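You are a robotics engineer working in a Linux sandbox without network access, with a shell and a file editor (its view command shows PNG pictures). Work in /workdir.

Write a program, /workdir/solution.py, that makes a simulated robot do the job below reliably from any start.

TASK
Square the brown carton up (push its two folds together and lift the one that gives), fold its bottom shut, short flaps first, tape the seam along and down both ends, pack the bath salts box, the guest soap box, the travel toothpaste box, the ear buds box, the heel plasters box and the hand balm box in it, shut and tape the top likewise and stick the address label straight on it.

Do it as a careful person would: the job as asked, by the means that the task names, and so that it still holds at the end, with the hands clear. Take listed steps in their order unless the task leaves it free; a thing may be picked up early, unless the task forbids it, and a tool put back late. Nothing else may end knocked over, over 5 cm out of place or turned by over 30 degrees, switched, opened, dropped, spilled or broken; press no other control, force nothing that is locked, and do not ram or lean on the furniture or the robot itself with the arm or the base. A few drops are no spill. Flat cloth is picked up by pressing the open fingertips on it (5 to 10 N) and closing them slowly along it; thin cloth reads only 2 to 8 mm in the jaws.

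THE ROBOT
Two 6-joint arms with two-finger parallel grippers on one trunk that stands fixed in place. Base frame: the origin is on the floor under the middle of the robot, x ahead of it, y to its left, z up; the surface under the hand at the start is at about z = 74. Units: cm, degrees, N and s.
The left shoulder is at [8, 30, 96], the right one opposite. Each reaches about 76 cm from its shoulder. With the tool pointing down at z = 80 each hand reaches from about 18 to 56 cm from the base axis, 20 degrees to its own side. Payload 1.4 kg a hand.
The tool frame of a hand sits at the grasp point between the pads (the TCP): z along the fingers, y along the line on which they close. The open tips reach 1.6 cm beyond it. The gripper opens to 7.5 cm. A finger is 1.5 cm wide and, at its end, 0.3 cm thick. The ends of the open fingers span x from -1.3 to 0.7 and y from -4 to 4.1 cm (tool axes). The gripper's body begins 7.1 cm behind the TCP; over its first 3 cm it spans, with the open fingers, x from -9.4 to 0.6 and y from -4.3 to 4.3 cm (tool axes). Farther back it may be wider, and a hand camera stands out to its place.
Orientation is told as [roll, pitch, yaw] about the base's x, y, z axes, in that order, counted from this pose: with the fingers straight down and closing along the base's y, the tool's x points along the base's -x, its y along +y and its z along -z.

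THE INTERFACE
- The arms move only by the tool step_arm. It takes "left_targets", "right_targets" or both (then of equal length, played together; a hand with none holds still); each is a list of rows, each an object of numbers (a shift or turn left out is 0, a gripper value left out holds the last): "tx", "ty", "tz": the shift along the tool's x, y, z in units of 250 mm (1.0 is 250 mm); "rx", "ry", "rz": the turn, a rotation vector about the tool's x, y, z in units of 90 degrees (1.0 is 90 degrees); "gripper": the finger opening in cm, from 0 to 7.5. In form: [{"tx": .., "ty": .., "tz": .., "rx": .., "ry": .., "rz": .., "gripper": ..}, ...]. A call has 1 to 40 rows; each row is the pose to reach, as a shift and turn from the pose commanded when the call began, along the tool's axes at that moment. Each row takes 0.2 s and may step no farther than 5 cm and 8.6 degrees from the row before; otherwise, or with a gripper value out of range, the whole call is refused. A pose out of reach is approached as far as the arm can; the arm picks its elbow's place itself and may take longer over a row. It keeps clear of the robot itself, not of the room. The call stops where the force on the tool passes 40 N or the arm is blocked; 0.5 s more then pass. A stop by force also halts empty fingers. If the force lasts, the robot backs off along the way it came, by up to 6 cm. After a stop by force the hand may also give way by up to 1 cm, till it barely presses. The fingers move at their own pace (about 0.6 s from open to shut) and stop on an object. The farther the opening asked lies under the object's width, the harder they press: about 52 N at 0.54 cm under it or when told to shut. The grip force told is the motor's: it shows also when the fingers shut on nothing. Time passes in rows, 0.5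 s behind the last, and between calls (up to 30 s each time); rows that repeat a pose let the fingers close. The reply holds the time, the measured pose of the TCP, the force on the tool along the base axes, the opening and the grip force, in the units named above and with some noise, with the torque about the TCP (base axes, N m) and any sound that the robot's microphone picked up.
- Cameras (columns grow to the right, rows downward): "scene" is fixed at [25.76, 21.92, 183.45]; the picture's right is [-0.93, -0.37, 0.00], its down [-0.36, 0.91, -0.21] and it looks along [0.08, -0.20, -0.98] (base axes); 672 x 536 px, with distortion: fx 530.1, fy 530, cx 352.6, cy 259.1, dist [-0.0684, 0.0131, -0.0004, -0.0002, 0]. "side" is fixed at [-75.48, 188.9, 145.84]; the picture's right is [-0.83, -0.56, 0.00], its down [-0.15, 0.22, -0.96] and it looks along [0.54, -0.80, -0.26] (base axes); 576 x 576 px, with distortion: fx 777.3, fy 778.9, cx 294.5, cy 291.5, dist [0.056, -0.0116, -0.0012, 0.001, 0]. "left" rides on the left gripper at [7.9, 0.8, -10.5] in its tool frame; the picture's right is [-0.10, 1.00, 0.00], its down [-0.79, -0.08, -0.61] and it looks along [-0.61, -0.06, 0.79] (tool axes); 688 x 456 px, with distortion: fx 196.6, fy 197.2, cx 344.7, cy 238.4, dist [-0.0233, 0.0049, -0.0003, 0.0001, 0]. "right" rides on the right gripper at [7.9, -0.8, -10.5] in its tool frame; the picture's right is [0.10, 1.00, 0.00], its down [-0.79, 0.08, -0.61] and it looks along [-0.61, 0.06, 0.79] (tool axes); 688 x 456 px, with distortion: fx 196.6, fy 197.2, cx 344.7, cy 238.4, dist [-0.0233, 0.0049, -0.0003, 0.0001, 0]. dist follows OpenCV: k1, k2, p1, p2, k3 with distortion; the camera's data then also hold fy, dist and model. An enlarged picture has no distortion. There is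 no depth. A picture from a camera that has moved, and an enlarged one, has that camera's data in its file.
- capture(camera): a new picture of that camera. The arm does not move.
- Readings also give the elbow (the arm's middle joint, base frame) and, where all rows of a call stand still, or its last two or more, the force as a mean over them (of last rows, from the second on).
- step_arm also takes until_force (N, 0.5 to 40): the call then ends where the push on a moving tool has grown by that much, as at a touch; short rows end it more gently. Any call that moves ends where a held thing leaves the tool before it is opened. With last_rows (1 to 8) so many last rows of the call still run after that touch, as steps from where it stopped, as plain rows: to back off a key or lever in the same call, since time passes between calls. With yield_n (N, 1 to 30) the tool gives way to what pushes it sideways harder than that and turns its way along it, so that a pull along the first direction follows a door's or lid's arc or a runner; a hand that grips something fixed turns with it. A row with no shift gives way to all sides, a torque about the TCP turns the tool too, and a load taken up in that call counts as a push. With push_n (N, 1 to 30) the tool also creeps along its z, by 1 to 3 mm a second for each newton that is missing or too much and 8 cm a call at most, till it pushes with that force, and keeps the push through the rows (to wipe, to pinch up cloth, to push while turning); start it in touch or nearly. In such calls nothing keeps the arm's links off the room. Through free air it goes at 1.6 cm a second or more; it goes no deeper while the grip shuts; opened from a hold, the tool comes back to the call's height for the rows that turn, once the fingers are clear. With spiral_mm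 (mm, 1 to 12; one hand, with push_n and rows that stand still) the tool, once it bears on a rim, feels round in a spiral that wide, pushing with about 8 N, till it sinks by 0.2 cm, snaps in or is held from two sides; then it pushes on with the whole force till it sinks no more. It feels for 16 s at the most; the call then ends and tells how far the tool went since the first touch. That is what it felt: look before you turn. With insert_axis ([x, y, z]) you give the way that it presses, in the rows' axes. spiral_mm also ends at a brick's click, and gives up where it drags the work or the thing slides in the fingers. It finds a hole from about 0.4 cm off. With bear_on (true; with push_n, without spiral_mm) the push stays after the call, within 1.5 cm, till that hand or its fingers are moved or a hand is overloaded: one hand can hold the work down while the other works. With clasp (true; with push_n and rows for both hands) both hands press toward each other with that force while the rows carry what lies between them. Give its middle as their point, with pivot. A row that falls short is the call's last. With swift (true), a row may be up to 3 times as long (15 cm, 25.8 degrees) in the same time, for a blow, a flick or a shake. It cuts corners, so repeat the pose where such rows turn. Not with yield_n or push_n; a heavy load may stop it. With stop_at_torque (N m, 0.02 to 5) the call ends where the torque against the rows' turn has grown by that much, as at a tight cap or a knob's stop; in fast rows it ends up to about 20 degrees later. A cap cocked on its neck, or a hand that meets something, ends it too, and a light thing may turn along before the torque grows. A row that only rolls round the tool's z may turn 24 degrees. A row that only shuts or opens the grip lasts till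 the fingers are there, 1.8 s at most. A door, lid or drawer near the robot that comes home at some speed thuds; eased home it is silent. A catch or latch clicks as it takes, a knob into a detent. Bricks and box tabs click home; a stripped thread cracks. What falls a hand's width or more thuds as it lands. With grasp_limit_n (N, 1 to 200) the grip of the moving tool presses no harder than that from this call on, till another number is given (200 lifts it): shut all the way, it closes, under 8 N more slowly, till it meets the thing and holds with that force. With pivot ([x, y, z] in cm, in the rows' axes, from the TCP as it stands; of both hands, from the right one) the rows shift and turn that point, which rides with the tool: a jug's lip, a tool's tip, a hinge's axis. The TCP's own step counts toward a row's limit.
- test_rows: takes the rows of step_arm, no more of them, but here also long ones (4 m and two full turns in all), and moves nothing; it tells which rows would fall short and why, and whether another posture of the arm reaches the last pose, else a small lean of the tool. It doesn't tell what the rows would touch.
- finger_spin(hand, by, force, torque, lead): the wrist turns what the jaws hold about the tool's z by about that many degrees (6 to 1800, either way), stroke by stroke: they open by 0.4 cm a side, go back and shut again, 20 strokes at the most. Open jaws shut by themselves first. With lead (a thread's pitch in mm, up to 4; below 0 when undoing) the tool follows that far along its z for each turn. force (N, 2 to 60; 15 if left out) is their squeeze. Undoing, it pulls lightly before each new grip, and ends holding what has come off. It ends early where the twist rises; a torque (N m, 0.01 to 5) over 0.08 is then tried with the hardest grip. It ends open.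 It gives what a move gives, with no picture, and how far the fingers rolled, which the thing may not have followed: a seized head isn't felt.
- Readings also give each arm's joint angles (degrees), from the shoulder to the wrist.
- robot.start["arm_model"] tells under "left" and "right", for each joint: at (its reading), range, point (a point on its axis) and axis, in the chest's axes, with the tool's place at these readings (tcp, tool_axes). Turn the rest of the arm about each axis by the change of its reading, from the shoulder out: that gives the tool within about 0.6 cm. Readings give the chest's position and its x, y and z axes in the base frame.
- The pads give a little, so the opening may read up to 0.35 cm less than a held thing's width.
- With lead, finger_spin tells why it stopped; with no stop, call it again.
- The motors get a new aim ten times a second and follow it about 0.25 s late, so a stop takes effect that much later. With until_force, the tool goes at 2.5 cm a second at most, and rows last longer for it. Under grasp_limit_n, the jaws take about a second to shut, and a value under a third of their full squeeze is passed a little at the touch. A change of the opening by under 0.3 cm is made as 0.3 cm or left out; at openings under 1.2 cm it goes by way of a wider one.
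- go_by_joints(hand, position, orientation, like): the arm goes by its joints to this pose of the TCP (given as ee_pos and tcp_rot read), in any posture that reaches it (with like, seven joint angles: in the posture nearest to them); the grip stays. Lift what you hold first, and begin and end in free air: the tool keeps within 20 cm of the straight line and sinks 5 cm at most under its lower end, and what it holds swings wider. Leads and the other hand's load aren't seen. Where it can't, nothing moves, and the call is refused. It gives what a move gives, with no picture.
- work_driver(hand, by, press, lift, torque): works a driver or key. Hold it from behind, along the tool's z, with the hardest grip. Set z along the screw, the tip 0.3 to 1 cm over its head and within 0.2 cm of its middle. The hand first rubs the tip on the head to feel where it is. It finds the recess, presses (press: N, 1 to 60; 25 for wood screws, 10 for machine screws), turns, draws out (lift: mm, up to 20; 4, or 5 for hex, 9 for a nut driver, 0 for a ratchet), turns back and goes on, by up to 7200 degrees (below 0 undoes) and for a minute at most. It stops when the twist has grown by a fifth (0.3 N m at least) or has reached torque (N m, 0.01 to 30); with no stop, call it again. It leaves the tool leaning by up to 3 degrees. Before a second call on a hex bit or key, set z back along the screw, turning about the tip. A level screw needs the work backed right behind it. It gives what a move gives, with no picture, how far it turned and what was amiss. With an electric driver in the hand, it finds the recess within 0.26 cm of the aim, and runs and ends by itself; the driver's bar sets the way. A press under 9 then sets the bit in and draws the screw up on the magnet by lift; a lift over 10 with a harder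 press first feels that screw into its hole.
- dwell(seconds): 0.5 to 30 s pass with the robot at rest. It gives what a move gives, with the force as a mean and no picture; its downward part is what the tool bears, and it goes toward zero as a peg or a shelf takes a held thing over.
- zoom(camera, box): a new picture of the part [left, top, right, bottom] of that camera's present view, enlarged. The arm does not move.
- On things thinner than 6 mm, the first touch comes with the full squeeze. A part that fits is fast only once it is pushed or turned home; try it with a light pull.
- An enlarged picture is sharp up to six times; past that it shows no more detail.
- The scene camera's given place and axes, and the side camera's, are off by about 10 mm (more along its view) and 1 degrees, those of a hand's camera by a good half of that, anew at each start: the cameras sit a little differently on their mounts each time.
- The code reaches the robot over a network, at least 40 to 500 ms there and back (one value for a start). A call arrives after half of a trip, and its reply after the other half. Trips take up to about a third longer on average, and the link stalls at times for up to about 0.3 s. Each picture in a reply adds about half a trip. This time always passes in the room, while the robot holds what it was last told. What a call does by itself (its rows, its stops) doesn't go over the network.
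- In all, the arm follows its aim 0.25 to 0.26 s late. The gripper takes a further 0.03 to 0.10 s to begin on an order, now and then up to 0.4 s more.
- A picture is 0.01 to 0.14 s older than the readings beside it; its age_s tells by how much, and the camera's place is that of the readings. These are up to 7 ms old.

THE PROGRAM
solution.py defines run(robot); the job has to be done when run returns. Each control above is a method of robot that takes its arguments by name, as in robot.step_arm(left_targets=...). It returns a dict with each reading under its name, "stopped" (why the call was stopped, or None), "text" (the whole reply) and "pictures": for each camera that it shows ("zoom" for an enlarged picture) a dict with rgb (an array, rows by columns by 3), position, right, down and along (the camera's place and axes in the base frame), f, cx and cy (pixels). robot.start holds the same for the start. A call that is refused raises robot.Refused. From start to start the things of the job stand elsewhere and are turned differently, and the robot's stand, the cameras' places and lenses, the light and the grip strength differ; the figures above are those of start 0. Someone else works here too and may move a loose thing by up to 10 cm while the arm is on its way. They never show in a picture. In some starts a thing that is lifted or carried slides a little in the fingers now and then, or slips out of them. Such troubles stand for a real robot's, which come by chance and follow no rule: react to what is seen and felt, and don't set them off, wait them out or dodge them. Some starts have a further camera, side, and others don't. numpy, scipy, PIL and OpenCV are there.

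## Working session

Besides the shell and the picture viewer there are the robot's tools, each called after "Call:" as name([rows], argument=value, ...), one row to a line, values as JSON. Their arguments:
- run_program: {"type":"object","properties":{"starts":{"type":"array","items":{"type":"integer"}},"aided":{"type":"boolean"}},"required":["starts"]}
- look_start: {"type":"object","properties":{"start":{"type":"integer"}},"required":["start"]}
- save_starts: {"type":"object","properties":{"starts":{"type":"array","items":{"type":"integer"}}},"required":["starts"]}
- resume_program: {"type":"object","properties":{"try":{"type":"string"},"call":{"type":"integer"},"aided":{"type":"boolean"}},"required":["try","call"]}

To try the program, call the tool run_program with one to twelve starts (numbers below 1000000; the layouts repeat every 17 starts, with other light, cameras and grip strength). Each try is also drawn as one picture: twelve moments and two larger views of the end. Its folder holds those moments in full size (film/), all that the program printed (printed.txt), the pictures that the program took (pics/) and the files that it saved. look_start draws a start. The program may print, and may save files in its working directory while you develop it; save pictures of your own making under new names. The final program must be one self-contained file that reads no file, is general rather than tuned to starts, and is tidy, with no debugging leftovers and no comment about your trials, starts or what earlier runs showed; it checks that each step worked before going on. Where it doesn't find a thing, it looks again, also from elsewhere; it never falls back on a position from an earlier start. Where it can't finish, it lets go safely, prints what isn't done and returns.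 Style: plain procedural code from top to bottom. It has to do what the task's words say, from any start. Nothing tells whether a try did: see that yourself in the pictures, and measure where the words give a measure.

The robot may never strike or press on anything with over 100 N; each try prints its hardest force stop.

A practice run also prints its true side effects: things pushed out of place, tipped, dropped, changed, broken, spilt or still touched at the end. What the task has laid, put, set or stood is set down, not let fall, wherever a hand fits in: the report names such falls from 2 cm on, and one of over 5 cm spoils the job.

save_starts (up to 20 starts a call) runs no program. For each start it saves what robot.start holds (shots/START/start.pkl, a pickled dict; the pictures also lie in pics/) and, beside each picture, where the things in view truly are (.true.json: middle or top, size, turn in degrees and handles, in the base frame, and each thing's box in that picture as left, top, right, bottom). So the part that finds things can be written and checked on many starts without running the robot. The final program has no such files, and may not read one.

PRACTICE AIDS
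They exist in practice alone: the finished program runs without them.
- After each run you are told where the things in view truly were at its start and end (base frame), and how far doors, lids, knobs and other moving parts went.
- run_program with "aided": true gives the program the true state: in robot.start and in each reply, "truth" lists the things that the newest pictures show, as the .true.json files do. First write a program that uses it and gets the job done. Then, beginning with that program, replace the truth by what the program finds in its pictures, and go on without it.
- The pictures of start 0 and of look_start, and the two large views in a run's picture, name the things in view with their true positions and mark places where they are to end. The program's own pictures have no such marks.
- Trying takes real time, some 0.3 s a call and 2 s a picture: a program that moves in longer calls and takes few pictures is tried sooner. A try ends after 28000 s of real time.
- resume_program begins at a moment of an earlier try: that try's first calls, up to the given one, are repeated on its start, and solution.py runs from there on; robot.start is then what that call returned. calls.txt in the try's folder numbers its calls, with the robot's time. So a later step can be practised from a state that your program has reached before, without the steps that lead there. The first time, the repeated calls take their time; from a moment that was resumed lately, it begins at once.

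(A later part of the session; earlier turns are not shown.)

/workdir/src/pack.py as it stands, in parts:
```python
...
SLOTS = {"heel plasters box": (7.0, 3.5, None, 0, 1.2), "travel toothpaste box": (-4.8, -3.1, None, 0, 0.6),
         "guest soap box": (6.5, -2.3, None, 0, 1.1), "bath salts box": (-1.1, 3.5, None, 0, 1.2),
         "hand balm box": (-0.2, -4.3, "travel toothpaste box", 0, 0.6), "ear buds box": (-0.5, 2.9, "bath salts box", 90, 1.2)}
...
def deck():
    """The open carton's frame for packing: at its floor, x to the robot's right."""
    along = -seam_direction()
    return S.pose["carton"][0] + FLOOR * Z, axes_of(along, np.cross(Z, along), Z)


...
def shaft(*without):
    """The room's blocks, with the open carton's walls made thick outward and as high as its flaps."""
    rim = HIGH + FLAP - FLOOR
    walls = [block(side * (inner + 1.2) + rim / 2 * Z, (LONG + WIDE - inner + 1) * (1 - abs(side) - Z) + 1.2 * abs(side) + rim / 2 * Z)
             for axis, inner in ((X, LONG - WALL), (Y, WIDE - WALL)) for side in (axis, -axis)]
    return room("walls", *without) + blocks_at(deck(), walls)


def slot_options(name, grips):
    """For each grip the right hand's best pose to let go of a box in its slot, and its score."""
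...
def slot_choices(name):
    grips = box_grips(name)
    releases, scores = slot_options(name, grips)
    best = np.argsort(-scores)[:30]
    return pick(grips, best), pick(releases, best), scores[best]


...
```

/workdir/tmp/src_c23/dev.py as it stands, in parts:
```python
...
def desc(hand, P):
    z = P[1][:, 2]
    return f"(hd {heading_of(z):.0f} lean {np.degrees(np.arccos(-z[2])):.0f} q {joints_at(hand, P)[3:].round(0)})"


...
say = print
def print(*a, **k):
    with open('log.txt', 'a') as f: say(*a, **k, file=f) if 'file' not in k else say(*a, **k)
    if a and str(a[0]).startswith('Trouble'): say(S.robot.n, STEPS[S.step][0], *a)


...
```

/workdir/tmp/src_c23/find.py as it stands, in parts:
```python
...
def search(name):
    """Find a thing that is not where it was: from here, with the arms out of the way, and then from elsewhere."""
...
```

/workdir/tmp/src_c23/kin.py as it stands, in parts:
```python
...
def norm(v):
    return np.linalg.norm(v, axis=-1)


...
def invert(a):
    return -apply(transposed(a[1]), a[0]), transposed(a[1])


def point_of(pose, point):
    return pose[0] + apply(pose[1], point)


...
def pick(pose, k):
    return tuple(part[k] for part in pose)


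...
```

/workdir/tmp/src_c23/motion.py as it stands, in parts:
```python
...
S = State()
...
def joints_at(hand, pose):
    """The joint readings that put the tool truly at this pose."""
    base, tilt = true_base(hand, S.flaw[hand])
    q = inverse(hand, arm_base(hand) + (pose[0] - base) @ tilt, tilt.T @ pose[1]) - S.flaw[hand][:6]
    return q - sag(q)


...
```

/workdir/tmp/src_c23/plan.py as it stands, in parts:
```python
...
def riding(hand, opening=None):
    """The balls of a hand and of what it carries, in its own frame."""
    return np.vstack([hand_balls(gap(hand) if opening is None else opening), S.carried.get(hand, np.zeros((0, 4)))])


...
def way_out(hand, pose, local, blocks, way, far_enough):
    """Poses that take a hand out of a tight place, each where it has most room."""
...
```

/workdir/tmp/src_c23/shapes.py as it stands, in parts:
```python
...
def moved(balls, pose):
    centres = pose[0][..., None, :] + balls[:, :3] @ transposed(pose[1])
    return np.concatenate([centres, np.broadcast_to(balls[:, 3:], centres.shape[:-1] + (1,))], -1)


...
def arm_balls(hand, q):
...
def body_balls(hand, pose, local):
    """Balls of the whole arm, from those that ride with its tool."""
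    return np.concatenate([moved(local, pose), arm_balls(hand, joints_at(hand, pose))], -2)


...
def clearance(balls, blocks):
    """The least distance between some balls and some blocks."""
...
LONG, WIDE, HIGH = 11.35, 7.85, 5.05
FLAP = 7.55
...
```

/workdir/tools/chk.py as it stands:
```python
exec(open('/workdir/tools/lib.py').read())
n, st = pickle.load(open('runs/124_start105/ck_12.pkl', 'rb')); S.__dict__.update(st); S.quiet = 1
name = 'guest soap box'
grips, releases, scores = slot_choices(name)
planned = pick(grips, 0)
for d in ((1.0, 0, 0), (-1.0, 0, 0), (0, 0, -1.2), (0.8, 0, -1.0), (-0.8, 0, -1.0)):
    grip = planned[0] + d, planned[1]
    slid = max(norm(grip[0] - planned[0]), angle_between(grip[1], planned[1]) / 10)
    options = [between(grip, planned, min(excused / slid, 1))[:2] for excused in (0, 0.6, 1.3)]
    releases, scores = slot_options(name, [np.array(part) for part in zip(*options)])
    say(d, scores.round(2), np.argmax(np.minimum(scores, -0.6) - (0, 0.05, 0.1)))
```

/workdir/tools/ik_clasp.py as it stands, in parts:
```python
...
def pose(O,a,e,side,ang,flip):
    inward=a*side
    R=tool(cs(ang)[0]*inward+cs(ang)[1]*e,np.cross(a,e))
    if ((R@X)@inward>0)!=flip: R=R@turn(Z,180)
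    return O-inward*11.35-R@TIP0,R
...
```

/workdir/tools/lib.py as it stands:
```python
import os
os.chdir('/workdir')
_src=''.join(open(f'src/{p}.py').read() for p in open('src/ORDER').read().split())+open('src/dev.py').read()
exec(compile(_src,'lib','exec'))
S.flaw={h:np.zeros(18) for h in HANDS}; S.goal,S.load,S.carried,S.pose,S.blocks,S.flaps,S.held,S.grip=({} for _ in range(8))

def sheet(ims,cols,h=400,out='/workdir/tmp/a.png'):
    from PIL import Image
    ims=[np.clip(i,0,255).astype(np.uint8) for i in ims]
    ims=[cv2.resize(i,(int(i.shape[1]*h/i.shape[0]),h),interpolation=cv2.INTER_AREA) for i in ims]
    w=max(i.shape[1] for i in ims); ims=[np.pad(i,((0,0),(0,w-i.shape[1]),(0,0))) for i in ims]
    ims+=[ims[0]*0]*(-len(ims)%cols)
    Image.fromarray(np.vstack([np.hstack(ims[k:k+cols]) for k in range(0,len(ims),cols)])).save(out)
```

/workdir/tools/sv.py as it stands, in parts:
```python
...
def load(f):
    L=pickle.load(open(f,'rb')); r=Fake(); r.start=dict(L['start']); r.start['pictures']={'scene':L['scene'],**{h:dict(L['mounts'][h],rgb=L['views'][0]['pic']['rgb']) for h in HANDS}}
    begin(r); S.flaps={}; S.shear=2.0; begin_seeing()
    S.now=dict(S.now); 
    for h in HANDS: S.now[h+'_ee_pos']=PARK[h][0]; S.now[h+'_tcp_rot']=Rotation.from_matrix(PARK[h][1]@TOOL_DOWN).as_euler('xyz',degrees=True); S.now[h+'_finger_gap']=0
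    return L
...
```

```bash
cd /workdir; export OMP_NUM_THREADS=1; cat > /tmp/t.py <<'EOF'
exec(open('/workdir/tools/lib.py').read())
import glob
for run,n in (('132_start137',569),('132_start134',553),('132_start205',587),('132_start150',614),('132_start214',560)):
    S.__dict__.update(pickle.load(open(f'runs/{run}/ck_11.pkl','rb'))[1]); S.quiet=1; S.robot=SimpleNamespace(n=0,truth={})
    d=pickle.load(open(f'runs/{run}/rec_{n:04d}_hand.pkl','rb')); S.__dict__.update(d['prior']); S.now=d['rec'][-1]['now']
    name='travel toothpaste box'
    g=S.grip['right']; rel,sc=slot_options(name,[g[0][None],g[1][None]]); rel=pick(rel,0)
    rim=S.pose["carton"][0][2] + HIGH + FLAP
    way=way_out("right", rel, riding("right"), shaft(), Z, lambda pose: pose[0][2] > rim + 8)
    D=invert(deck()); say(run,sc,'shear',S.shear,{k:round(v) for k,v in S.flaps.items() if k[1]=='top'})
    for p in way[:8]:
        B=moved(body_balls('right',p,riding('right')),D); low=B[B[:,2]-B[:,3]<17.1]
        eff=np.sqrt(np.maximum(low[:,3]**2-np.maximum(low[:,2]-17.1,0)**2,0))
        k=np.argmin(low[:,1]-eff); j=np.argmin(low[:,0]-eff); i=np.argmax(low[:,0]+eff); m=np.argmax(low[:,1]+eff)
        say(point_of(D,p[0]).round(1),'near',(low[k,1]-eff[k]).round(1),low[k].round(1),'left',(low[j,0]-eff[j]).round(1),low[j].round(1),'right',(low[i,0]+eff[i]).round(1),low[i].round(1),'far',(low[m,1]+eff[m]).round(1))
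EOF
python3 /tmp/t.py
```

```text
132_start137 [0.02] shear 87.47619581761293 {('left', 'top'): 10, ('right', 'top'): 0, ('back', 'top'): 0, ('front', 'top'): 0}
[-5.1 -3.   3.2] near -6.9 [-1.8 -5.8  8.7  1.1] left -10.6 [-10.2  -4.6   1.1   0.3] right 10.9 [ 8.9 -2.5  7.9  2. ] far 7.1
[-5.2 -3.3  4.4] near -6.9 [-1.8 -5.8 10.   1.1] left -10.7 [-10.4  -2.2   4.1   0.3] right 10.8 [ 8.8 -2.2  9.1  2. ] far 6.8
[-5.3 -3.2  5.6] near -6.9 [-1.8 -5.8 11.1  1.1] left -10.8 [-10.5  -2.2   3.2   0.3] right 10.8 [ 8.8 -2.2 10.1  2. ] far 2.7
[-5.2 -3.3  6.8] near -6.4 [-1.7 -5.3 12.5  1.1] left -10.8 [-10.5  -2.7   4.4   0.3] right 10.8 [ 8.8 -1.5 11.2  2. ] far 3.4
[-5.2 -3.1  8. ] near -6.2 [-1.7 -5.1 13.7  1.1] left -10.8 [-10.5  -2.2   7.7   0.3] right 10.7 [ 8.7 -0.9 12.5  2. ] far 3.4
[-4.9 -3.2  9.2] near -6.1 [-1.8 -5.  15.3  1.1] left -10.4 [-10.1  -2.5   8.4   0.3] right 10.4 [ 8.4 -0.4 15.   2. ] far 3.3
[-4.6 -3.1 10.4] near -6.1 [-9.1 -5.8  7.7  0.3] left -10.1 [-9.8 -2.7  9.3  0.3] right 10.2 [ 8.2  0.1 17.   2. ] far 3.4
[-4.  -3.3 11.6] near -6.2 [-4.5 -5.2 17.   1. ] left -9.4 [-9.1 -2.8 10.1  0.3] right 2.6 [ 2.3 -4.  11.   0.3] far 2.4
132_start134 [0.02] shear 87.20289146823065 {('left', 'top'): 9, ('right', 'top'): 0, ('back', 'top'): 0, ('front', 'top'): 0}
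[-5.1 -3.   3.2] near -6.9 [-1.8 -5.8  8.7  1.1] left -10.6 [-10.2  -4.6   1.1   0.3] right 10.9 [ 8.9 -2.5  7.9  2. ] far 7.1
[-5.1 -2.3  4.4] near -6.0 [-1.9 -4.9 10.1  1.1] left -10.6 [-10.3  -1.    4.    0.3] right 10.7 [ 8.7 -1.5  9.5  2. ] far 6.9
[-5.3 -2.2  5.6] near -5.9 [-1.9 -4.8 11.2  1.1] left -10.7 [-10.4  -1.1   3.2   0.3] right 10.7 [ 8.7 -1.3 10.2  2. ] far 3.8
[-5.3 -2.   6.8] near -5.6 [-1.8 -4.5 12.4  1.1] left -10.7 [-10.4  -0.9   6.5   0.3] right 10.7 [ 8.7 -0.8 11.6  2. ] far 3.8
[-5.1 -2.2  8. ] near -5.8 [-2.1 -4.7 13.9  1.1] left -10.5 [-10.2  -3.5   7.8   0.3] right 10.7 [ 8.7 -1.5 13.5  2. ] far 4.0
[-5.  -2.3  9.2] near -5.9 [-2.4 -4.8 15.2  1.1] left -10.3 [-10.   -3.8   8.6   0.3] right 10.3 [ 8.3 -1.4 15.7  2. ] far 3.5
[-4.3 -2.4 10.4] near -6.2 [-2.3 -5.1 16.6  1.1] left -9.6 [-9.3 -3.9  9.3  0.3] right 10.0 [ 8.3 -1.7 18.1  2. ] far 2.8
[-3.7 -2.4 11.6] near -5.5 [-4.6 -4.5 16.9  1. ] left -9.0 [-8.7 -1.6  9.9  0.3] right 2.8 [ 2.5 -3.5 11.2  0.3] far 3.0
132_start205 [0.02] shear 87.83130152421056 {('left', 'top'): 9, ('right', 'top'): -1, ('back', 'top'): 0, ('front', 'top'): 0}
[-5.1 -3.   3.2] near -6.9 [-1.8 -5.8  8.7  1.1] left -10.6 [-10.3  -4.6   1.1   0.3] right 10.9 [ 8.9 -2.5  7.9  2. ] far 7.1
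[-5.1 -2.8  4.4] near -6.5 [-1.9 -5.4 10.1  1.1] left -10.5 [-10.2  -1.5   3.9   0.3] right 10.7 [ 8.7 -1.9  9.7  2. ] far 6.0
[-5.2 -2.6  5.6] near -6.4 [-1.9 -5.3 11.2  1.1] left -10.6 [-10.3  -1.4   5.3   0.3] right 10.7 [ 8.7 -1.8 10.5  2. ] far 3.2
[-5.2 -2.5  6.8] near -6.3 [-1.9 -5.2 12.3  1.1] left -10.7 [-10.4  -1.4   4.4   0.3] right 10.8 [ 8.8 -1.8 11.5  2. ] far 3.2
[-5.1 -2.7  8. ] near -6.6 [-2.2 -5.5 13.7  1.1] left -10.6 [-10.3  -4.    7.7   0.3] right 10.6 [ 8.6 -2.4 13.6  2. ] far 2.8
[-4.8 -2.8  9.2] near -6.6 [-2.3 -5.5 15.2  1.1] left -10.2 [-9.9 -1.5  8.2  0.3] right 10.3 [ 8.3 -1.9 16.1  2. ] far 2.6
[-4.5 -2.7 10.4] near -6.5 [-2.3 -5.4 16.5  1.1] left -9.9 [-9.6 -1.7  9.1  0.3] right 9.9 [ 8.1 -1.3 18.   2. ] far 2.6
[-3.8 -2.3 11.6] near -5.5 [-2.4 -4.5 16.   1. ] left -9.2 [-8.9 -1.4 10.1  0.3] right 2.7 [ 2.4 -3.5 11.   0.3] far 3.0
132_start150 [-0.04] shear 87.46822843170217 {('left', 'top'): 10, ('right', 'top'): 0, ('back', 'top'): 0, ('front', 'top'): 0}
[-5.1 -3.   3.2] near -6.9 [-1.8 -5.8  8.7  1.1] left -10.5 [-10.2  -4.6   1.1   0.3] right 10.9 [ 8.9 -2.5  7.9  2. ] far 7.4
[-5.2 -3.3  4.4] near -6.9 [-1.8 -5.8 10.   1.1] left -10.7 [-10.4  -2.2   4.1   0.3] right 10.8 [ 8.8 -2.2  9.1  2. ] far 7.2
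[-5.3 -3.2  5.6] near -6.9 [-1.8 -5.8 11.1  1.1] left -10.8 [-10.5  -2.2   3.2   0.3] right 10.8 [ 8.8 -2.2 10.1  2. ] far 2.7
[-5.3 -3.1  6.8] near -6.8 [-1.8 -5.7 12.2  1.1] left -10.8 [-10.5  -2.    4.5   0.3] right 10.8 [ 8.8 -2.3 11.1  2. ] far 2.6
[-5.2 -3.3  8. ] near -7.2 [-2.1 -6.1 13.7  1.1] left -10.6 [-10.3  -4.6   7.9   0.3] right 10.6 [ 8.6 -2.9 13.2  2. ] far 2.3
[-4.9 -3.2  9.2] near -7.0 [-2.  -5.9 15.   1.1] left -10.4 [-10.1  -2.    8.5   0.3] right 10.5 [ 8.5 -2.3 15.2  2. ] far 2.2
[-4.  -3.  10.4] near -6.6 [-2.1 -5.5 16.7  1.1] left -9.2 [-8.9 -4.5  9.2  0.3] right 10.0 [ 8.4 -2.  18.4  2. ] far 2.5
[-3.6 -2.6 11.6] near -5.6 [-2.4 -4.6 16.2  1. ] left -8.8 [-8.5 -1.5  9.8  0.3] right 2.9 [ 2.6 -3.9 11.3  0.3] far 2.9
132_start214 [-0.08] shear 87.51048912460503 {('left', 'top'): 6, ('right', 'top'): -1, ('back', 'top'): 0, ('front', 'top'): 0}
[-4.  -3.   3.4] near -6.8 [-1.8 -5.7  9.5  1.1] left -10.6 [-10.2  -1.6   2.9   0.3] right 10.7 [ 8.7 -2.2 10.9  2. ] far 7.5
[-4.1 -2.8  4.6] near -6.6 [-1.7 -5.5 10.7  1.1] left -10.8 [-10.5  -1.7   2.1   0.3] right 10.8 [ 8.8 -2.  11.7  2. ] far 3.0
[-4.1 -2.7  5.8] near -6.6 [-1.7 -5.5 11.8  1.1] left -10.8 [-10.5  -4.3   3.7   0.3] right 10.9 [ 8.9 -2.1 12.7  2. ] far 3.0
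[-4.1 -2.8  7. ] near -6.1 [-1.7 -5.  13.2  1.1] left -10.8 [-10.5  -1.9   4.6   0.3] right 10.9 [ 8.9 -1.2 13.9  2. ] far 3.7
[-3.9 -3.   8.2] near -6.1 [-1.9 -5.  14.6  1.1] left -10.6 [-10.3  -4.1   8.1   0.3] right 10.7 [ 8.7 -1.8 15.7  2. ] far 3.8
[-3.7 -3.1  9.4] near -6.1 [-2.2 -5.  16.   1.1] left -10.4 [-10.1  -4.    9.    0.3] right 10.5 [ 8.6 -2.3 17.5  2. ] far 4.2
[-3.  -2.3 10.6] near -5.7 [-2.1 -4.6 17.2  1.1] left -9.7 [-9.4 -2.5  9.8  0.3] right 2.2 [ 1.9 -2.4  8.4  0.3] far 4.5
[-1.9 -1.9 11.8] near -5.0 [ 2.6 -4.7 10.5  0.3] left -8.5 [-8.2 -2.1 10.7  0.3] right 3.5 [ 3.2 -2.1  9.9  0.3] far 4.2
```

```bash
cd /workdir; export OMP_NUM_THREADS=1; cat > /tmp/t.py <<'EOF'
exec(open('/workdir/tools/lib.py').read())
import glob
run,n='132_start137',569
S.__dict__.update(pickle.load(open(f'runs/{run}/ck_11.pkl','rb'))[1]); S.quiet=1; S.robot=SimpleNamespace(n=0,truth={})
D=invert(deck())
for name in SLOTS:
    grips,rels,sc=slot_choices(name)
    for k in range(0,9,2):
        p=pick(rels,k); B=moved(arm_balls('right',joints_at('right',p)),D)
        say(name[:6],sc[k].round(2),desc('right',p),'arm clear',clearance(arm_balls('right',joints_at('right',p)),shaft(name)).round(2),'motor',B[-1].round(1),'centre',B[-5].round(1),'wrist',B[-7].round(1))
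EOF
python3 /tmp/t.py; sed -n 1,24p src/kin.py | tail -12; grep -n -A14 "^def arm_chain" src/kin.py
```

```text
heel p 0.41 (hd -43 lean 46 q [ 4. 41. 90.]) arm clear 0.6 motor [-1.5  2.9 20.6  3.1] centre [-1.7 -3.1 17.9  3.9] wrist [-1.7 -6.1 24.6  4.2]
heel p 0.31 (hd -46 lean 51 q [ 6. 48. 94.]) arm clear 0.8 motor [-3.5  3.3 19.3  3.1] centre [-3.4 -2.7 16.9  3.9] wrist [-3.3 -5.5 23.7  4.2]
heel p 0.2 (hd -43 lean 46 q [ 3. 40. 89.]) arm clear 0.6 motor [-0.6  2.8 20.7  3.1] centre [-0.9 -3.1 17.9  3.9] wrist [-1.  -6.2 24.5  4.2]
heel p 0.08 (hd -50 lean 57 q [ 9. 54. 98.]) arm clear 0.57 motor [-5.3  3.9 17.8  3.1] centre [-4.9 -2.3 15.8  3.9] wrist [-4.8 -4.6 22.8  4.2]
heel p 0.05 (hd -50 lean 57 q [ 7. 54. 96.]) arm clear 0.6 motor [-4.4  3.8 18.   3.1] centre [-4.2 -2.3 15.8  3.9] wrist [-4.1 -4.8 22.7  4.2]
travel 0.02 (hd 124 lean 36 q [ 47. -37. -95.]) arm clear 0.34 motor [ 1.4  4.3 18.5  3.1] centre [ 0.8 -2.1 19.3  3.9] wrist [ 0.9 -1.1 26.7  4.2]
travel -0.06 (hd 129 lean 25 q [ 46. -23.  77.]) arm clear 0.07 motor [ 7.7  3.9 16.   3.1] centre [ 6.2 -2.3 17.   3.9] wrist [ 6.5 -1.2 24.3  4.2]
travel -0.21 (hd 125 lean 18 q [ 41. -19. -89.]) arm clear 2.06 motor [-2.   3.6 20.8  3.1] centre [-2.1 -2.9 20.9  3.9] wrist [-2.1 -2.8 28.3  4.2]
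travel -0.32 (hd 122 lean 24 q [ 40. -24.  79.]) arm clear 0.48 motor [ 6.1  3.2 16.5  3.1] centre [ 4.8 -3.1 17.1  3.9] wrist [ 4.9 -2.4 24.5  4.2]
travel -0.4 (hd 121 lean 48 q [  49.  -48. -100.]) arm clear 0.41 motor [ 3.7  4.  16.   3.1] centre [ 2.8 -2.3 17.4  3.9] wrist [ 3.1 -0.7 24.6  4.2]
guest  -0.14 (hd -72 lean 36 q [43. 35. 89.]) arm clear 0.43 motor [-0.9  5.2 19.8  3.1] centre [-1.1 -1.2 20.1  3.9] wrist [-1.1 -1.  27.5  4.2]
guest  -0.17 (hd -72 lean 36 q [42. 35. 87.]) arm clear 0.51 motor [ 0.1  5.2 19.9  3.1] centre [-0.2 -1.2 20.1  3.9] wrist [-0.2 -1.1 27.5  4.2]
guest  -0.24 (hd -71 lean 42 q [41. 41. 89.]) arm clear -0.08 motor [-0.9  5.2 19.   3.1] centre [-1.2 -1.3 19.2  3.9] wrist [-1.2 -1.1 26.6  4.2]
guest  -0.25 (hd -68 lean 42 q [39. 41. 92.]) arm clear 0.7 motor [-3.   4.3 19.2  3.1] centre [-2.9 -2.2 19.3  3.9] wrist [-2.9 -2.1 26.7  4.2]
guest  -0.32 (hd -67 lean 48 q [39. 47. 94.]) arm clear 0.27 motor [-3.9  4.2 17.9  3.1] centre [-3.7 -2.3 18.2  3.9] wrist [-3.7 -1.9 25.6  4.2]
bath s 0.35 (hd 60 lean 22 q [ 19. -17.  79.]) arm clear 1.83 motor [ 6.9  3.4 22.2  3.1] centre [ 5.6 -2.7 20.2  3.9] wrist [ 5.1 -4.9 27.3  4.2]
bath s -0.04 (hd 48 lean 16 q [ 24. -10.  80.]) arm clear 2.76 motor [ 7.1  4.1 23.   3.1] centre [ 5.7 -2.  21.2  3.9] wrist [ 5.3 -4.  28.3  4.2]
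bath s -0.14 (hd 26 lean 12 q [ 27.  -1. -85.]) arm clear 3.44 motor [-5.   5.1 23.6  3.1] centre [-4.7 -1.1 22.   3.9] wrist [-4.6 -3.  29.1  4.2]
bath s -0.18 (hd 65 lean 19 q [ 23. -16.  81.]) arm clear 2.72 motor [ 5.8  4.4 22.2  3.1] centre [ 4.6 -1.8 20.5  3.9] wrist [ 4.3 -3.7 27.6  4.2]
bath s -0.25 (hd 72 lean 25 q [ 21. -23.  76.]) arm clear 0.36 motor [ 9.   3.7 21.   3.1] centre [ 7.4 -2.4 19.3  3.9] wrist [ 6.9 -4.3 26.5  4.2]
hand b 1.5 (hd 0 lean 0 q [47. -1. -1.]) arm clear 4.79 motor [-0.1  5.7 24.8  3.1] centre [-0.5 -0.8 24.5  3.9] wrist [-0.5 -1.1 31.9  4.2]
hand b 1.49 (hd 0 lean 0 q [47. -1. -1.]) arm clear 4.72 motor [-0.1  6.  24.8  3.1] centre [-0.5 -0.5 24.5  3.9] wrist [-0.5 -0.8 31.9  4.2]
hand b 1.48 (hd 0 lean 0 q [47. -1. -1.]) arm clear 4.67 motor [-0.1  6.3 24.8  3.1] centre [-0.5 -0.2 24.5  3.9] wrist [-0.5 -0.5 31.9  4.2]
hand b 1.46 (hd 26 lean 6 q [39. -1. -1.]) arm clear 5.7 motor [-0.1  4.6 25.8  3.1] centre [-0.5 -1.8 24.9  3.9] wrist [-0.5 -2.9 32.2  4.2]
hand b 1.44 (hd 26 lean 6 q [38. -1. -2.]) arm clear 5.36 motor [-0.1  4.  25.8  3.1] centre [-0.5 -2.4 24.9  3.9] wrist [-0.5 -3.5 32.2  4.2]
ear bu 0.26 (hd 26 lean 24 q [19. -2. -1.]) arm clear 99.0 motor [-0.5  2.8 29.3  3.1] centre [-0.8 -3.  26.4  3.9] wrist [-0.9 -6.3 33.   4.2]
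ear bu -0.07 (hd 26 lean 18 q [28. -2. -1.]) arm clear 99.0 motor [-0.5  4.2 28.9  3.1] centre [-0.8 -1.8 26.6  3.9] wrist [-0.9 -4.4 33.5  4.2]
ear bu -0.36 (hd 26 lean 30 q [ 9. -3. -1.]) arm clear 5.1 motor [-0.5 -0.2 29.4  3.1] centre [-0.8 -5.7 25.9  3.9] wrist [-1.  -9.7 32.2  4.2]
ear bu -0.51 (hd 26 lean 18 q [29. -2. -1.]) arm clear 99.0 motor [-0.5  5.  28.9  3.1] centre [-0.8 -1.  26.6  3.9] wrist [-0.9 -3.6 33.5  4.2]
ear bu -0.61 (hd 26 lean 42 q [-12.  -3.  -1.]) arm clear 3.46 motor [-0.5 -3.9 29.   3.1] centre [-0.8 -8.5 24.5  3.9] wrist [ -1.1 -13.7  29.7   4.2]
# A pose is a pair of place and axes. Most functions take one value or a whole array of them.

HANDS = ("left", "right")
SIDE = {"left": 1.0, "right": -1.0}
TABLE = 74.0
X, Y, Z = np.eye(3)
TOOL_DOWN = np.diag([-1.0, 1.0, -1.0])
WRIST_TO_TCP = np.array([4.4, 0.0, 16.635])
JOINT_LOW = np.array([-140.0, -88.0, 22.0, -88.0, -88.0, -118.0])
JOINT_HIGH = np.array([140.0, 118.0, 175.0, 88.0, 88.0, 118.0])
JOINT_STIFFNESS = np.array([80.0, 80.0, 80.0, 11.0, 11.0, 11.0])
JOINT_LAG = np.array([0.24, 0.55, 0.55, 0.5, 0.45, 0.4])
132:def arm_chain(hand, q):
133-    """Places of shoulder, elbow, bend of the forearm, wrist, wrist centre and TCP, and the tool's axes."""
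134-    q = np.moveaxis(q, -1, 0)
135-    A = turn(Z, q[0])
136-    fore, last = A @ turn(Y, q[1] + q[2] - 90), A @ turn(Y, q[1] + q[2] + q[3] - 180)
137-    shoulder = arm_base(hand) + A @ (2.0 * X)
138-    elbow = shoulder + A @ turn(Y, q[1]) @ (26.4 * Z)
139-    wrist = elbow + fore @ (24.5 * X + 6.0 * Z)
140-    centre = wrist - last @ (7.4 * Z)
141-    R = last @ turn(X, -q[4]) @ turn(Z, -q[5]) @ TOOL_DOWN
142-    return [shoulder, elbow, elbow + fore @ (6.0 * X + 6.0 * Z), wrist, centre, centre + R @ WRIST_TO_TCP], R
143-
144-
145-def forward(hand, q):
146-    points, R = arm_chain(hand, q)
```

```bash
cd /workdir; grep -h "hand off" runs/12[0-9]_*/log.txt runs/13[02]_*/log.txt | awk '{print}' | python3 -c "
import sys,re,numpy as np,collections
d=collections.defaultdict(list)
for l in sys.stdin:
    m=re.search(r'in: (\S+).*hand off \[(.*)\]',l)
    if m: d[m[1]].append([float(x) for x in m[2].split()])
for k,v in d.items():
    v=np.array(v); n=np.linalg.norm(v,axis=1); print(k,len(v),'big:',[list(map(float,x)) for x in v[n>0.9]])
"
```

```text
heel 46 big: []
trave 46 big: [[0.1, 0.4, 0.9], [2.4, 0.9, 1.1], [2.4, 1.0, 1.0], [2.5, 0.7, 1.0], [2.4, 1.0, 1.0], [2.3, 0.9, 1.1], [2.3, 0.9, 1.0], [2.5, 1.1, 0.9]]
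guest 45 big: [[0.9, 0.6, 0.2], [0.8, 0.7, -0.0], [0.7, 0.7, 0.1], [0.1, 1.4, 2.5], [0.9, 0.6, 0.3], [0.8, 0.7, 0.3], [0.8, 0.1, 0.4], [1.0, 0.2, 0.3], [0.9, 0.7, 0.3], [1.0, 0.5, 0.3], [1.0, 0.4, 0.3]]
bath 44 big: [[-0.1, 0.2, -1.0], [-0.6, -0.3, -0.8], [-0.7, -0.1, -0.7], [-1.1, 0.5, 1.2], [-0.7, -0.2, -0.6]]
hand 44 big: [[0.4, 0.2, 0.9]]
ear 43 big: [[1.7, 1.7, 1.5], [0.4, 0.9, 0.9]]
```

```bash
cd /workdir; export OMP_NUM_THREADS=1; cat tools/chk.py | head -30; cat > /tmp/t.py <<'EOF'
exec(open('/workdir/tools/lib.py').read())
d=pickle.load(open(f'runs/132_start205/rec_0641_relocate.pkl','rb'))
say([(r['camera'],r['n']) for r in d['rec']])
sheet([cv2.imdecode(r['pic']['rgb'],1) for r in d['rec']],3,380)
say(d['prior']['pose']['label'],d['prior']['pose']['bath salts box'])
EOF
python3 /tmp/t.py; head -3 runs/132_start205/log.txt
```

```text
[('scene', 636), ('left', 637), ('right', 638), ('scene', 639), ('left', 640), ('right', 641)]
(array([61.35, 38.43, 81.5 ]), array([[-0.15,  0.99,  0.  ],
       [-0.99, -0.15,  0.  ],
       [ 0.  ,  0.  ,  1.  ]])) (array([40.49, 48.84, 76.  ]), array([[-0.09, -1.  ,  0.  ],
       [ 1.  , -0.09,  0.  ],
       [ 0.  ,  0.  ,  1.  ]]))
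64 ca91 le85 gu77 la65 he95 tr81 gu92 ba86 ha85 ea92 le89 ri86 sc87
bath  0.2,-0.1,-1|carto 0.0,-0.3,-0|ear b 0.1,-0.2,-0|guest 0.2,-0.1,-0|gun 0.1,-0.3,1|hand  0.0,-0.3,-2|heel  0.1,-0.2,0|label -0.4,-2.4,2|trave 0.1,-0.1,0
DONE find the things cpu 18 == checkpoint 01 at call 64 t=173.7cat: tools/chk.py: No such file or directory
```

View /workdir/tmp/a.png

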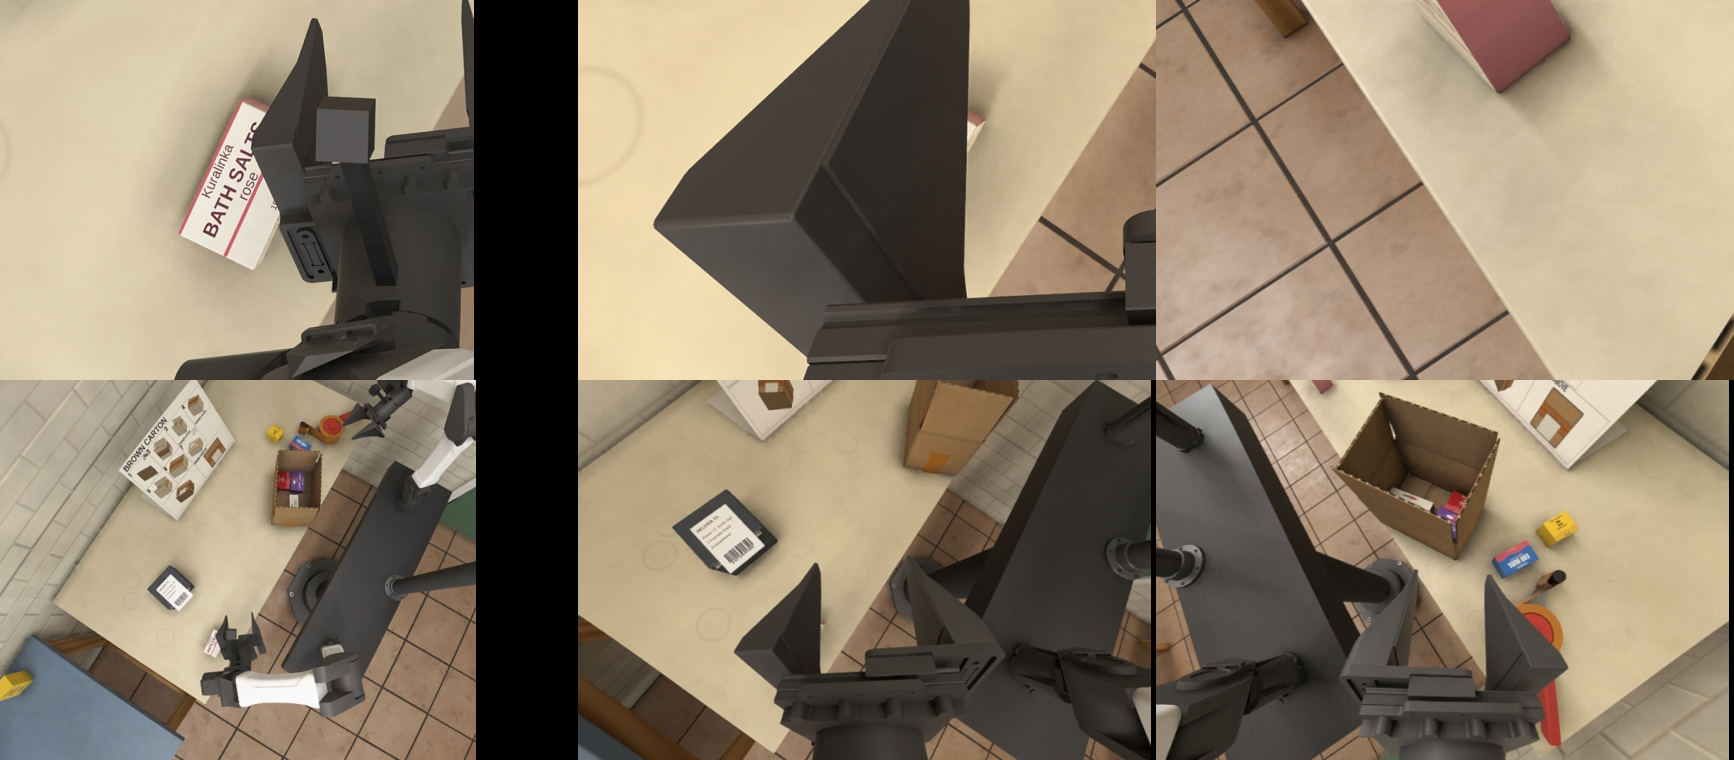

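```bash
cd /workdir; for f in runs/1[23][0-9]_*/log.txt; do a=$(grep -o "|label [^|]*" $f | head -1); b=$(grep -o " la[0-9]*" $f | head -1); c=$(grep -o "SEEN label.*" $f | head -1); d=$(grep -o "label fit.*" $f | tr '\n' ';'); [ -n "$a" ] && echo "$(basename $(dirname $f)) $b $a $c $d"; done | cut -c1-220
```

```text
120_start36  la97 |label 0.2,-0.2,-1  
120_start46  la89 |label -0.0,0.4,2  
120_start51  la94 |label 0.2,0.1,1  
120_start55  la88 |label 0.3,0.1,-0  
120_start61  la86 |label 0.1,0.2,0  
120_start69  la91 |label 0.2,-0.0,0  
120_start71  la89 |label 0.3,0.3,-0  
120_start73  la97 |label 0.0,0.3,0  
120_start75  la90 |label -0.1,0.7,1  
120_start77  la55 |label 0.1,0.1,1  
121_start68  la94 |label 0.2,0.2,1 SEEN label 0.1,0.1,1 moved 0.1 label fit 82.3 0.1 [-0.3  0.   0. ];
121_start70  la95 |label 0.1,-0.1,-1 SEEN label -0.0,-0.1,-0 moved 0.2 label fit 73.4 0.3 [-0.1 -0.1  0. ];
121_start72  la92 |label 0.4,0.1,-0 SEEN label 0.2,-0.0,0 moved 0.2 label fit 79.7 0.0 [-0.2 -0.   0. ];
121_start74  la96 |label 0.3,-0.2,-0 SEEN label 0.1,-0.1,-0 moved 0.2 label fit 91.9 0.1 [-0.3  0.5  0. ];
121_start76  la89 |label 0.1,0.1,-0  
121_start78  la80 |label 0.3,0.2,0 SEEN label 0.3,-0.1,0 moved 0.2 label fit 54.0 0.0 [-0.1  0.1  0. ];
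121_start80  la91 |label 0.1,0.3,1 SEEN label -0.1,0.3,0 moved 0.2 label fit 90.3 0.1 [-0.6  0.3  0. ];
121_start81  la91 |label 0.4,-0.1,-0 SEEN label 0.1,-0.1,-0 moved 0.3 
121_start82  la93 |label 0.1,-0.1,0 SEEN label -0.1,-0.1,0 moved 0.2 label fit 91.6 0.4 [-0.3 -0.2  0. ];
121_start83  la96 |label 0.3,0.1,-0 SEEN label -0.0,0.2,-0 moved 0.3 label fit 91.9 0.6 [-0.1  0.6  0. ];
121_start90  la95 |label 0.1,0.1,0  
121_start94  la92 |label 0.1,0.2,1 SEEN label -0.0,0.2,1 moved 0.1 label fit 90.3 1.7 [-0.7  0.   0. ];
122_start103  la91 |label 0.0,-0.1,0 SEEN label -0.1,-0.1,0 moved 0.2 label fit 81.6 0.3 [-0.2 -0.   0. ];
122_start104  la95 |label 0.2,-0.3,-1 SEEN label -0.0,-0.3,-0 moved 0.2 label fit 79.8 0.1 [ 0.1 -0.1  0. ];
122_start105  la90 |label 0.2,0.2,-0  
122_start106  la90 |label 0.2,0.1,0  
122_start107  la95 |label 0.2,0.2,0  
122_start109  la91 |label -0.2,0.6,1 SEEN label -0.3,0.5,1 moved 0.1 label fit 66.9 0.2 [-0.  0.  0.];
122_start110  la92 |label 0.2,0.1,-0 SEEN label 0.1,0.1,-0 moved 0.2 label fit 91.9 0.1 [-0.1  0.1  0. ];
122_start113  la92 |label 0.1,0.4,0 SEEN label -0.0,0.4,-0 moved 0.1 label fit 91.8 0.9 [0. 0. 0.];
122_start114  la89 |label -0.1,0.5,1 SEEN label -0.2,0.4,0 moved 0.2 label fit 91.9 0.2 [-0.1  0.4  0. ];
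122_start115  la93 |label 0.2,-0.1,-0 SEEN label -0.0,-0.1,-0 moved 0.2 label fit 91.9 0.1 [-0.4 -0.1  0. ];
122_start116  la94 |label 0.2,-0.2,0 SEEN label 0.0,-0.1,0 moved 0.2 label fit 91.8 0.0 [-0.2  0.1  0. ];
122_start118  la86 |label -0.1,-0.0,0 SEEN label -0.3,-0.2,0 moved 0.2 label fit 31.4 0.2 [-0.1  0.3  0. ];label fit 30.3 0.1 [-0.8  0.7  0. ];label fit 30.5 0.3 [-0.5  0.5  0. ];label fit 32.5 0.0 [0.1 0.2 0. ];
123_start106  la91 |label 0.2,0.1,0 SEEN label 0.1,-0.1,0 moved 0.2 
123_start109  la91 |label -0.2,0.6,1 SEEN label -0.2,0.4,1 moved 0.2 
123_start110  la93 |label 0.2,0.1,-0 SEEN label 0.1,0.1,-0 moved 0.1 
123_start113  la91 |label 0.1,0.4,0 SEEN label 0.0,0.4,0 moved 0.1 
123_start118  la86 |label -0.1,-0.0,0 SEEN label -0.2,-0.4,-0 moved 0.4 
124_start105  la91 |label 0.2,0.2,-0 SEEN label -0.0,0.2,-0 moved 0.3 label fit 84.7 0.5 [-0.3 -0.1  0. ];
124_start106  la88 |label 0.2,0.1,0  
124_start107  la95 |label 0.2,0.2,0 SEEN label 0.1,0.3,0 moved 0.1 label fit 67.7 0.2 [-0.3  0.   0. ];
124_start118  la85 |label -0.1,-0.0,0 SEEN label -0.2,-0.2,0 moved 0.2 label fit 58.1 2.1 [-0.5 -0.4  0. ];
124_start119  la90 |label 0.1,0.0,0 SEEN label 0.0,0.0,0 moved 0.1 label fit 67.7 0.4 [-0.5  0.   0. ];
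124_start120  la91 |label 0.1,-0.1,0 SEEN label -0.0,-0.2,0 moved 0.2 label fit 83.7 0.2 [-0.2 -0.1  0. ];
124_start121  la95 |label 0.1,-0.1,-1 SEEN label 0.0,-0.2,-0 moved 0.1 label fit 82.3 0.2 [-0.1  0.1  0. ];
124_start125  la95 |label 0.2,-0.0,-0 SEEN label -0.0,-0.0,-0 moved 0.2 label fit 86.3 0.3 [-0.3  0.4  0. ];
124_start126  la91 |label -0.2,0.5,1 SEEN label -0.3,0.4,1 moved 0.1 label fit 65.3 0.0 [-0.  -0.1  0. ];
124_start127  la92 |label 0.3,0.0,-0 SEEN label 0.1,0.1,-0 moved 0.1 label fit 83.1 0.1 [-0.2 -0.   0. ];
124_start130  la91 |label 0.0,0.5,0 SEEN label -0.1,0.4,0 moved 0.2 label fit 74.2 0.2 [ 0.1 -0.   0. ];
124_start131  la91 |label 0.3,0.3,0 SEEN label 0.0,0.2,0 moved 0.3 label fit 91.9 0.2 [-0.4  0.4  0. ];
130_start132  la92 |label 0.3,-0.1,0  
130_start133  la91 |label 0.2,0.0,1  
130_start134  la96 |label 0.3,0.1,0  
130_start205  la65 |label -0.4,-2.3,2  
130_start208  la85 |label 0.2,0.0,-0  
130_start209  la96 |label 0.0,0.2,0  
130_start212  la92 |label 0.3,0.1,-0  
130_start213  la90 |label 0.1,0.1,1  
130_start214  la87 |label 0.3,0.2,0  
132_start106  la90 |label 0.2,0.0,0 SEEN label 0.1,-0.0,0 moved 0.1 label fit 91.9 0.3 [-0.2  0.   0. ];
132_start134  la96 |label 0.3,0.1,0 SEEN label 0.1,0.1,-0 moved 0.2 label fit 87.9 0.4 [-0.4  0.1  0. ];
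132_start135  la85 |label 0.0,-0.2,-0 SEEN label -0.1,-0.4,0 moved 0.3 label fit 65.5 0.9 [-0.1  0.1  0. ];
132_start137  la95 |label 0.2,-0.2,0  
132_start138  la96 |label 0.2,-0.3,-1 SEEN label -0.0,-0.2,-0 moved 0.2 label fit 80.6 0.2 [-0.1  0.1  0. ];
132_start139  la94 |label 0.3,0.6,-0 SEEN label 0.1,0.5,-0 moved 0.2 label fit 79.3 0.1 [-0.3 -0.   0. ];
132_start149  la91 |label 0.3,0.2,0 SEEN label 0.2,0.2,-0 moved 0.1 label fit 81.2 0.3 [-0.5  0.2  0. ];
132_start150  la96 |label 0.1,-0.1,0 SEEN label -0.0,-0.0,0 moved 0.1 label fit 87.1 0.2 [-0.3  0.2  0. ];
132_start205  la65 |label -0.4,-2.4,2  
132_start208  la85 |label 0.2,0.0,0 SEEN label 0.2,-0.0,0 moved 0.0 label fit 91.1 0.5 [-0.3 -0.1  0. ];
132_start209  la97 |label 0.0,0.2,0 SEEN label -0.1,0.3,0 moved 0.2 label fit 70.2 0.1 [-0.2  0.   0. ];
132_start214  la87 |label 0.2,0.2,0 SEEN label 0.2,0.0,-0 moved 0.2 label fit 46.8 1.3 [-0.6 -0.1  0. ];label fit 47.6 1.3 [-0.6 -0.1  0. ];label fit 47.6 1.2 [-0.6 -0.1  0. ];label fit 62.1 1.3 [-0.6 -0.1  0. ];
```

```bash
cd /workdir; for s in 106 208 135 138; do echo "== $s"; awk '/checkpoint 18/,0' runs/132_start$s/log.txt | grep -v "SEEN\|brighter\|in hand\|INHAND" | cut -c1-150 | tail -24; done
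```

```text
== 106
835 laid roller [-0.5 -0.1 -0. ] b=12 C [52.4, -0.8, 79.2] -28.0 8
  [call 840 heard: rip, rip, rip, rip, rip]
840 laid roller [ 8.9  0.3 -0.1] b=31 C [52.4, -0.8, 79.2] -28.0 8
840 hold 3.7
  [call 846 heard: rip, rip]
846 laid roller [12.2 -0.  -4.2] b=58 C [52.4, -0.8, 79.2] -28.0 7
  [call 847 heard: rip]
847 laid roller [12.3 -0.1 -5.9] b=56 C [52.4, -0.8, 79.2] -28.0 7
  [call 848 heard: snap]
848 cut roller [12.6 -0.6 -5.7] b=28 C [52.4, -0.8, 79.2] -28.0
862 TRACK true [49.  -7.8 79.2] hd -28 up [ 0. -0.  1.] th 88 bb=90 bt=90 lt=90 rt=90 | prior (0.1,-0.3,-0.0) hd 0.1 sh 0  | seen (0.0,-0.2,-0.0) hd 0
DONE tape the top cpu 5 == checkpoint 19 at call 873 t=2251.3
875 label 1.4 0.0 78.0 -90.0
887 press 2.7 (hd 28 lean 24 q [48. -3. 39.])
892 pressed th=87.6 bt=90 fb=90 ft=90 lt=90 rt=90 [52.4, -0.8, 79.2] -28.0 90
892 first_good 3 1.0
892 press 1.0 (hd -55 lean 60 q [-40.  25. -86.])
897 wiped th=87.6 bt=90 fb=90 ft=90 lb=90 lt=90 rt=90 [52.4, -0.8, 79.2] -28.0 90
912 TRACK true [48.8  1.6 79.2] hd -40 up [0. 0. 1.] th 88 bt=90 ft=90 lt=90 | prior (0.2,-9.5,-0.0) hd 12.5 sh 0  | seen (0.1,-0.3,-0.0) hd -0.1 sh 0
915 label fit 91.9 0.3 [-0.2  0.   0. ]
DONE stick the label on cpu 11 == checkpoint 20 at call 915 t=2346.6
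915 first_good 1 55.6
DONE put the tape gun back cpu 1 == checkpoint 21 at call 934 t=2397.0
== checkpoint end at call 935 t=2397.0
== 208
875 laid roller [-0.4  0.  -0. ] b=12 C [52.3, -0.9, 79.2] -27.0 8
  [call 880 heard: rip, rip, rip, rip, rip]
880 laid roller [9.  0.2 0. ] b=31 C [52.3, -0.9, 79.2] -27.0 8
880 hold 4.0
  [call 886 heard: rip, rip]
886 laid roller [11.9  0.3 -3.9] b=58 C [52.3, -0.9, 79.2] -27.0 7
  [call 887 heard: rip]
887 laid roller [11.9  0.3 -5.6] b=56 C [52.3, -0.9, 79.2] -27.0 7
  [call 888 heard: snap, rip, snap, rip, snap, rip, snap, rip]
888 cut roller [12.3 -0.4 -5.8] b=28 C [52.4, -0.9, 79.2] -27.0
902 TRACK true [49.1 -7.8 79.2] hd -27 up [-0. -0.  1.] th 88 bb=90 bt=90 ft=90 lt=90 rt=90 | prior (0.1,-0.1,-0.0) hd 0.2 sh 0  | seen (0.0,-0.1,-0.0
DONE tape the top cpu 5 == checkpoint 19 at call 913 t=2242.4
915 label 1.5 0.0 78.0 -90.0
926 press 2.6 (hd 28 lean 24 q [49. -3. 39.])
931 pressed th=87.6 bb=90 bt=90 fb=90 ft=90 lt=90 rb=90 [52.4, -0.9, 79.2] -27.0 90
931 first_good 3 1.0
931 press 1.0 (hd -55 lean 60 q [-39.  25. -87.])
936 wiped th=87.6 bt=90 fb=90 ft=90 lb=90 lt=90 [52.4, -0.8, 79.2] -27.0 90
942 TRACK true [49.3 -0.3 79.2] hd -23 up [0. 0. 1.] th 88 bt=90 ft=90 lt=90 | prior (-0.1,-7.6,-0.0) hd -3.9 sh 0  | seen (0.2,-0.3,-0.0) hd 0.1 sh 0
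945 label fit 91.1 0.5 [-0.3 -0.1  0. ]
DONE stick the label on cpu 4 == checkpoint 20 at call 945 t=2335.9
945 first_good 1 55.0
DONE put the tape gun back cpu 1 == checkpoint 21 at call 964 t=2374.7
== checkpoint end at call 965 t=2374.7
== 135
819 laid roller [-0.3  0.   0. ] b=12 C [51.3, -6.6, 79.2] -32.0 8
  [call 824 heard: rip, rip, rip, rip, rip]
824 laid roller [ 9.1  0.3 -0.1] b=30 C [51.3, -6.6, 79.2] -32.0 8
824 hold 3.6
  [call 830 heard: rip, rip]
830 laid roller [12.2  0.2 -4.2] b=58 C [51.3, -6.6, 79.2] -32.0 7
  [call 831 heard: rip]
831 laid roller [12.1  0.1 -6. ] b=56 C [51.3, -6.6, 79.2] -32.0 7
  [call 832 heard: snap]
832 cut roller [12.6 -0.4 -5.9] b=28 C [51.3, -6.6, 79.2] -32.0
846 TRACK true [ 47.4 -13.2  79.2] hd -32 up [ 0. -0.  1.] th 88 bt=90 ft=90 lt=90 rt=90 | prior (-0.0,-0.3,-0.0) hd -0.1 sh 0  | seen (-0.1,-0.3,-0.0
DONE tape the top cpu 5 == checkpoint 19 at call 857 t=2202.9
859 label 1.3 -15.0 66.0 -90.0
874 press 2.2 (hd 0 lean 12 q [51.  2. 95.])
879 pressed th=88.1 bt=90 fb=90 ft=90 lt=90 rt=90 [51.2, -6.6, 79.2] -32.0 90
879 first_good 2 2.1
879 press 2.1 (hd -14 lean 60 q [ -5. -44.  39.])
885 wiped th=88.1 bt=90 ft=90 lb=90 lt=90 rt=90 [51.2, -6.5, 79.2] -32.0 90
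892 TRACK true [ 47.4 -13.1  79.2] hd -32 up [0. 0. 1.] th 88 bt=90 ft=90 lt=90 rt=90 | prior (-0.0,-0.3,-0.0) hd -0.1 sh 0  | seen (0.0,-0.4,-0.0) hd
895 label fit 65.5 0.9 [-0.1  0.1  0. ]
DONE stick the label on cpu 4 == checkpoint 20 at call 895 t=2308.2
895 first_good 1 44.2
DONE put the tape gun back cpu 1 == checkpoint 21 at call 914 t=2347.6
== checkpoint end at call 915 t=2347.6
== 138
  [call 947 heard: rip, rip, rip, rip, rip]
947 laid roller [ 8.9  0.3 -0.1] b=31 C [52.3, -0.6, 79.2] -26.0 8
947 hold 4.3
  [call 953 heard: rip, rip]
953 laid roller [11.9  0.4 -4.2] b=58 C [52.3, -0.6, 79.2] -26.0 7
  [call 954 heard: rip]
954 laid roller [11.9  0.4 -5.9] b=56 C [52.3, -0.6, 79.2] -26.0 7
  [call 955 heard: snap, rip, snap]
955 cut roller [12.1 -0.4 -5.7] b=28 C [52.3, -0.6, 79.2] -26.0
969 TRACK true [49.2 -7.6 79.2] hd -26 up [0. 0. 1.] th 88 bb=90 bt=90 ft=90 lt=90 rt=90 | prior (-0.1,-0.3,-0.0) hd -0.0 sh 0  | seen (-0.1,-0.3,-0.0
DONE tape the top cpu 5 == checkpoint 19 at call 980 t=2276.9
982 label 1.8 0.0 78.0 90.0
997 press 2.2 (hd 0 lean 24 q [36.  9. 86.])
1002 pressed th=88.1 bt=90 fb=90 ft=90 lt=90 rt=90 [52.3, -0.6, 79.2] -26.0 90
1002 first_good 3 1.2
1002 press 1.2 (hd 0 lean 60 q [  8. -52.  25.])
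1007 wiped th=88.1 bt=90 ft=90 lb=90 lt=90 rt=90 [52.3, -0.6, 79.2] -26.0 90
  [call 1009 heard: thud]
1023 TRACK true [38.3 -5.8 79.2] hd -44 up [-0.  0.  1.] th 88 bt=90 ft=90 rb=90 rt=90 | prior (10.8,-2.0,-0.0) hd 18.1 sh 0  | seen (-0.0,-0.2,-0.0) 
1026 label fit 80.6 0.2 [-0.1  0.1  0. ]
DONE stick the label on cpu 13 == checkpoint 20 at call 1026 t=2375.6
1026 first_good 1 60.7
DONE put the tape gun back cpu 1 == checkpoint 21 at call 1044 t=2420.1
== checkpoint end at call 1045 t=2420.1
```

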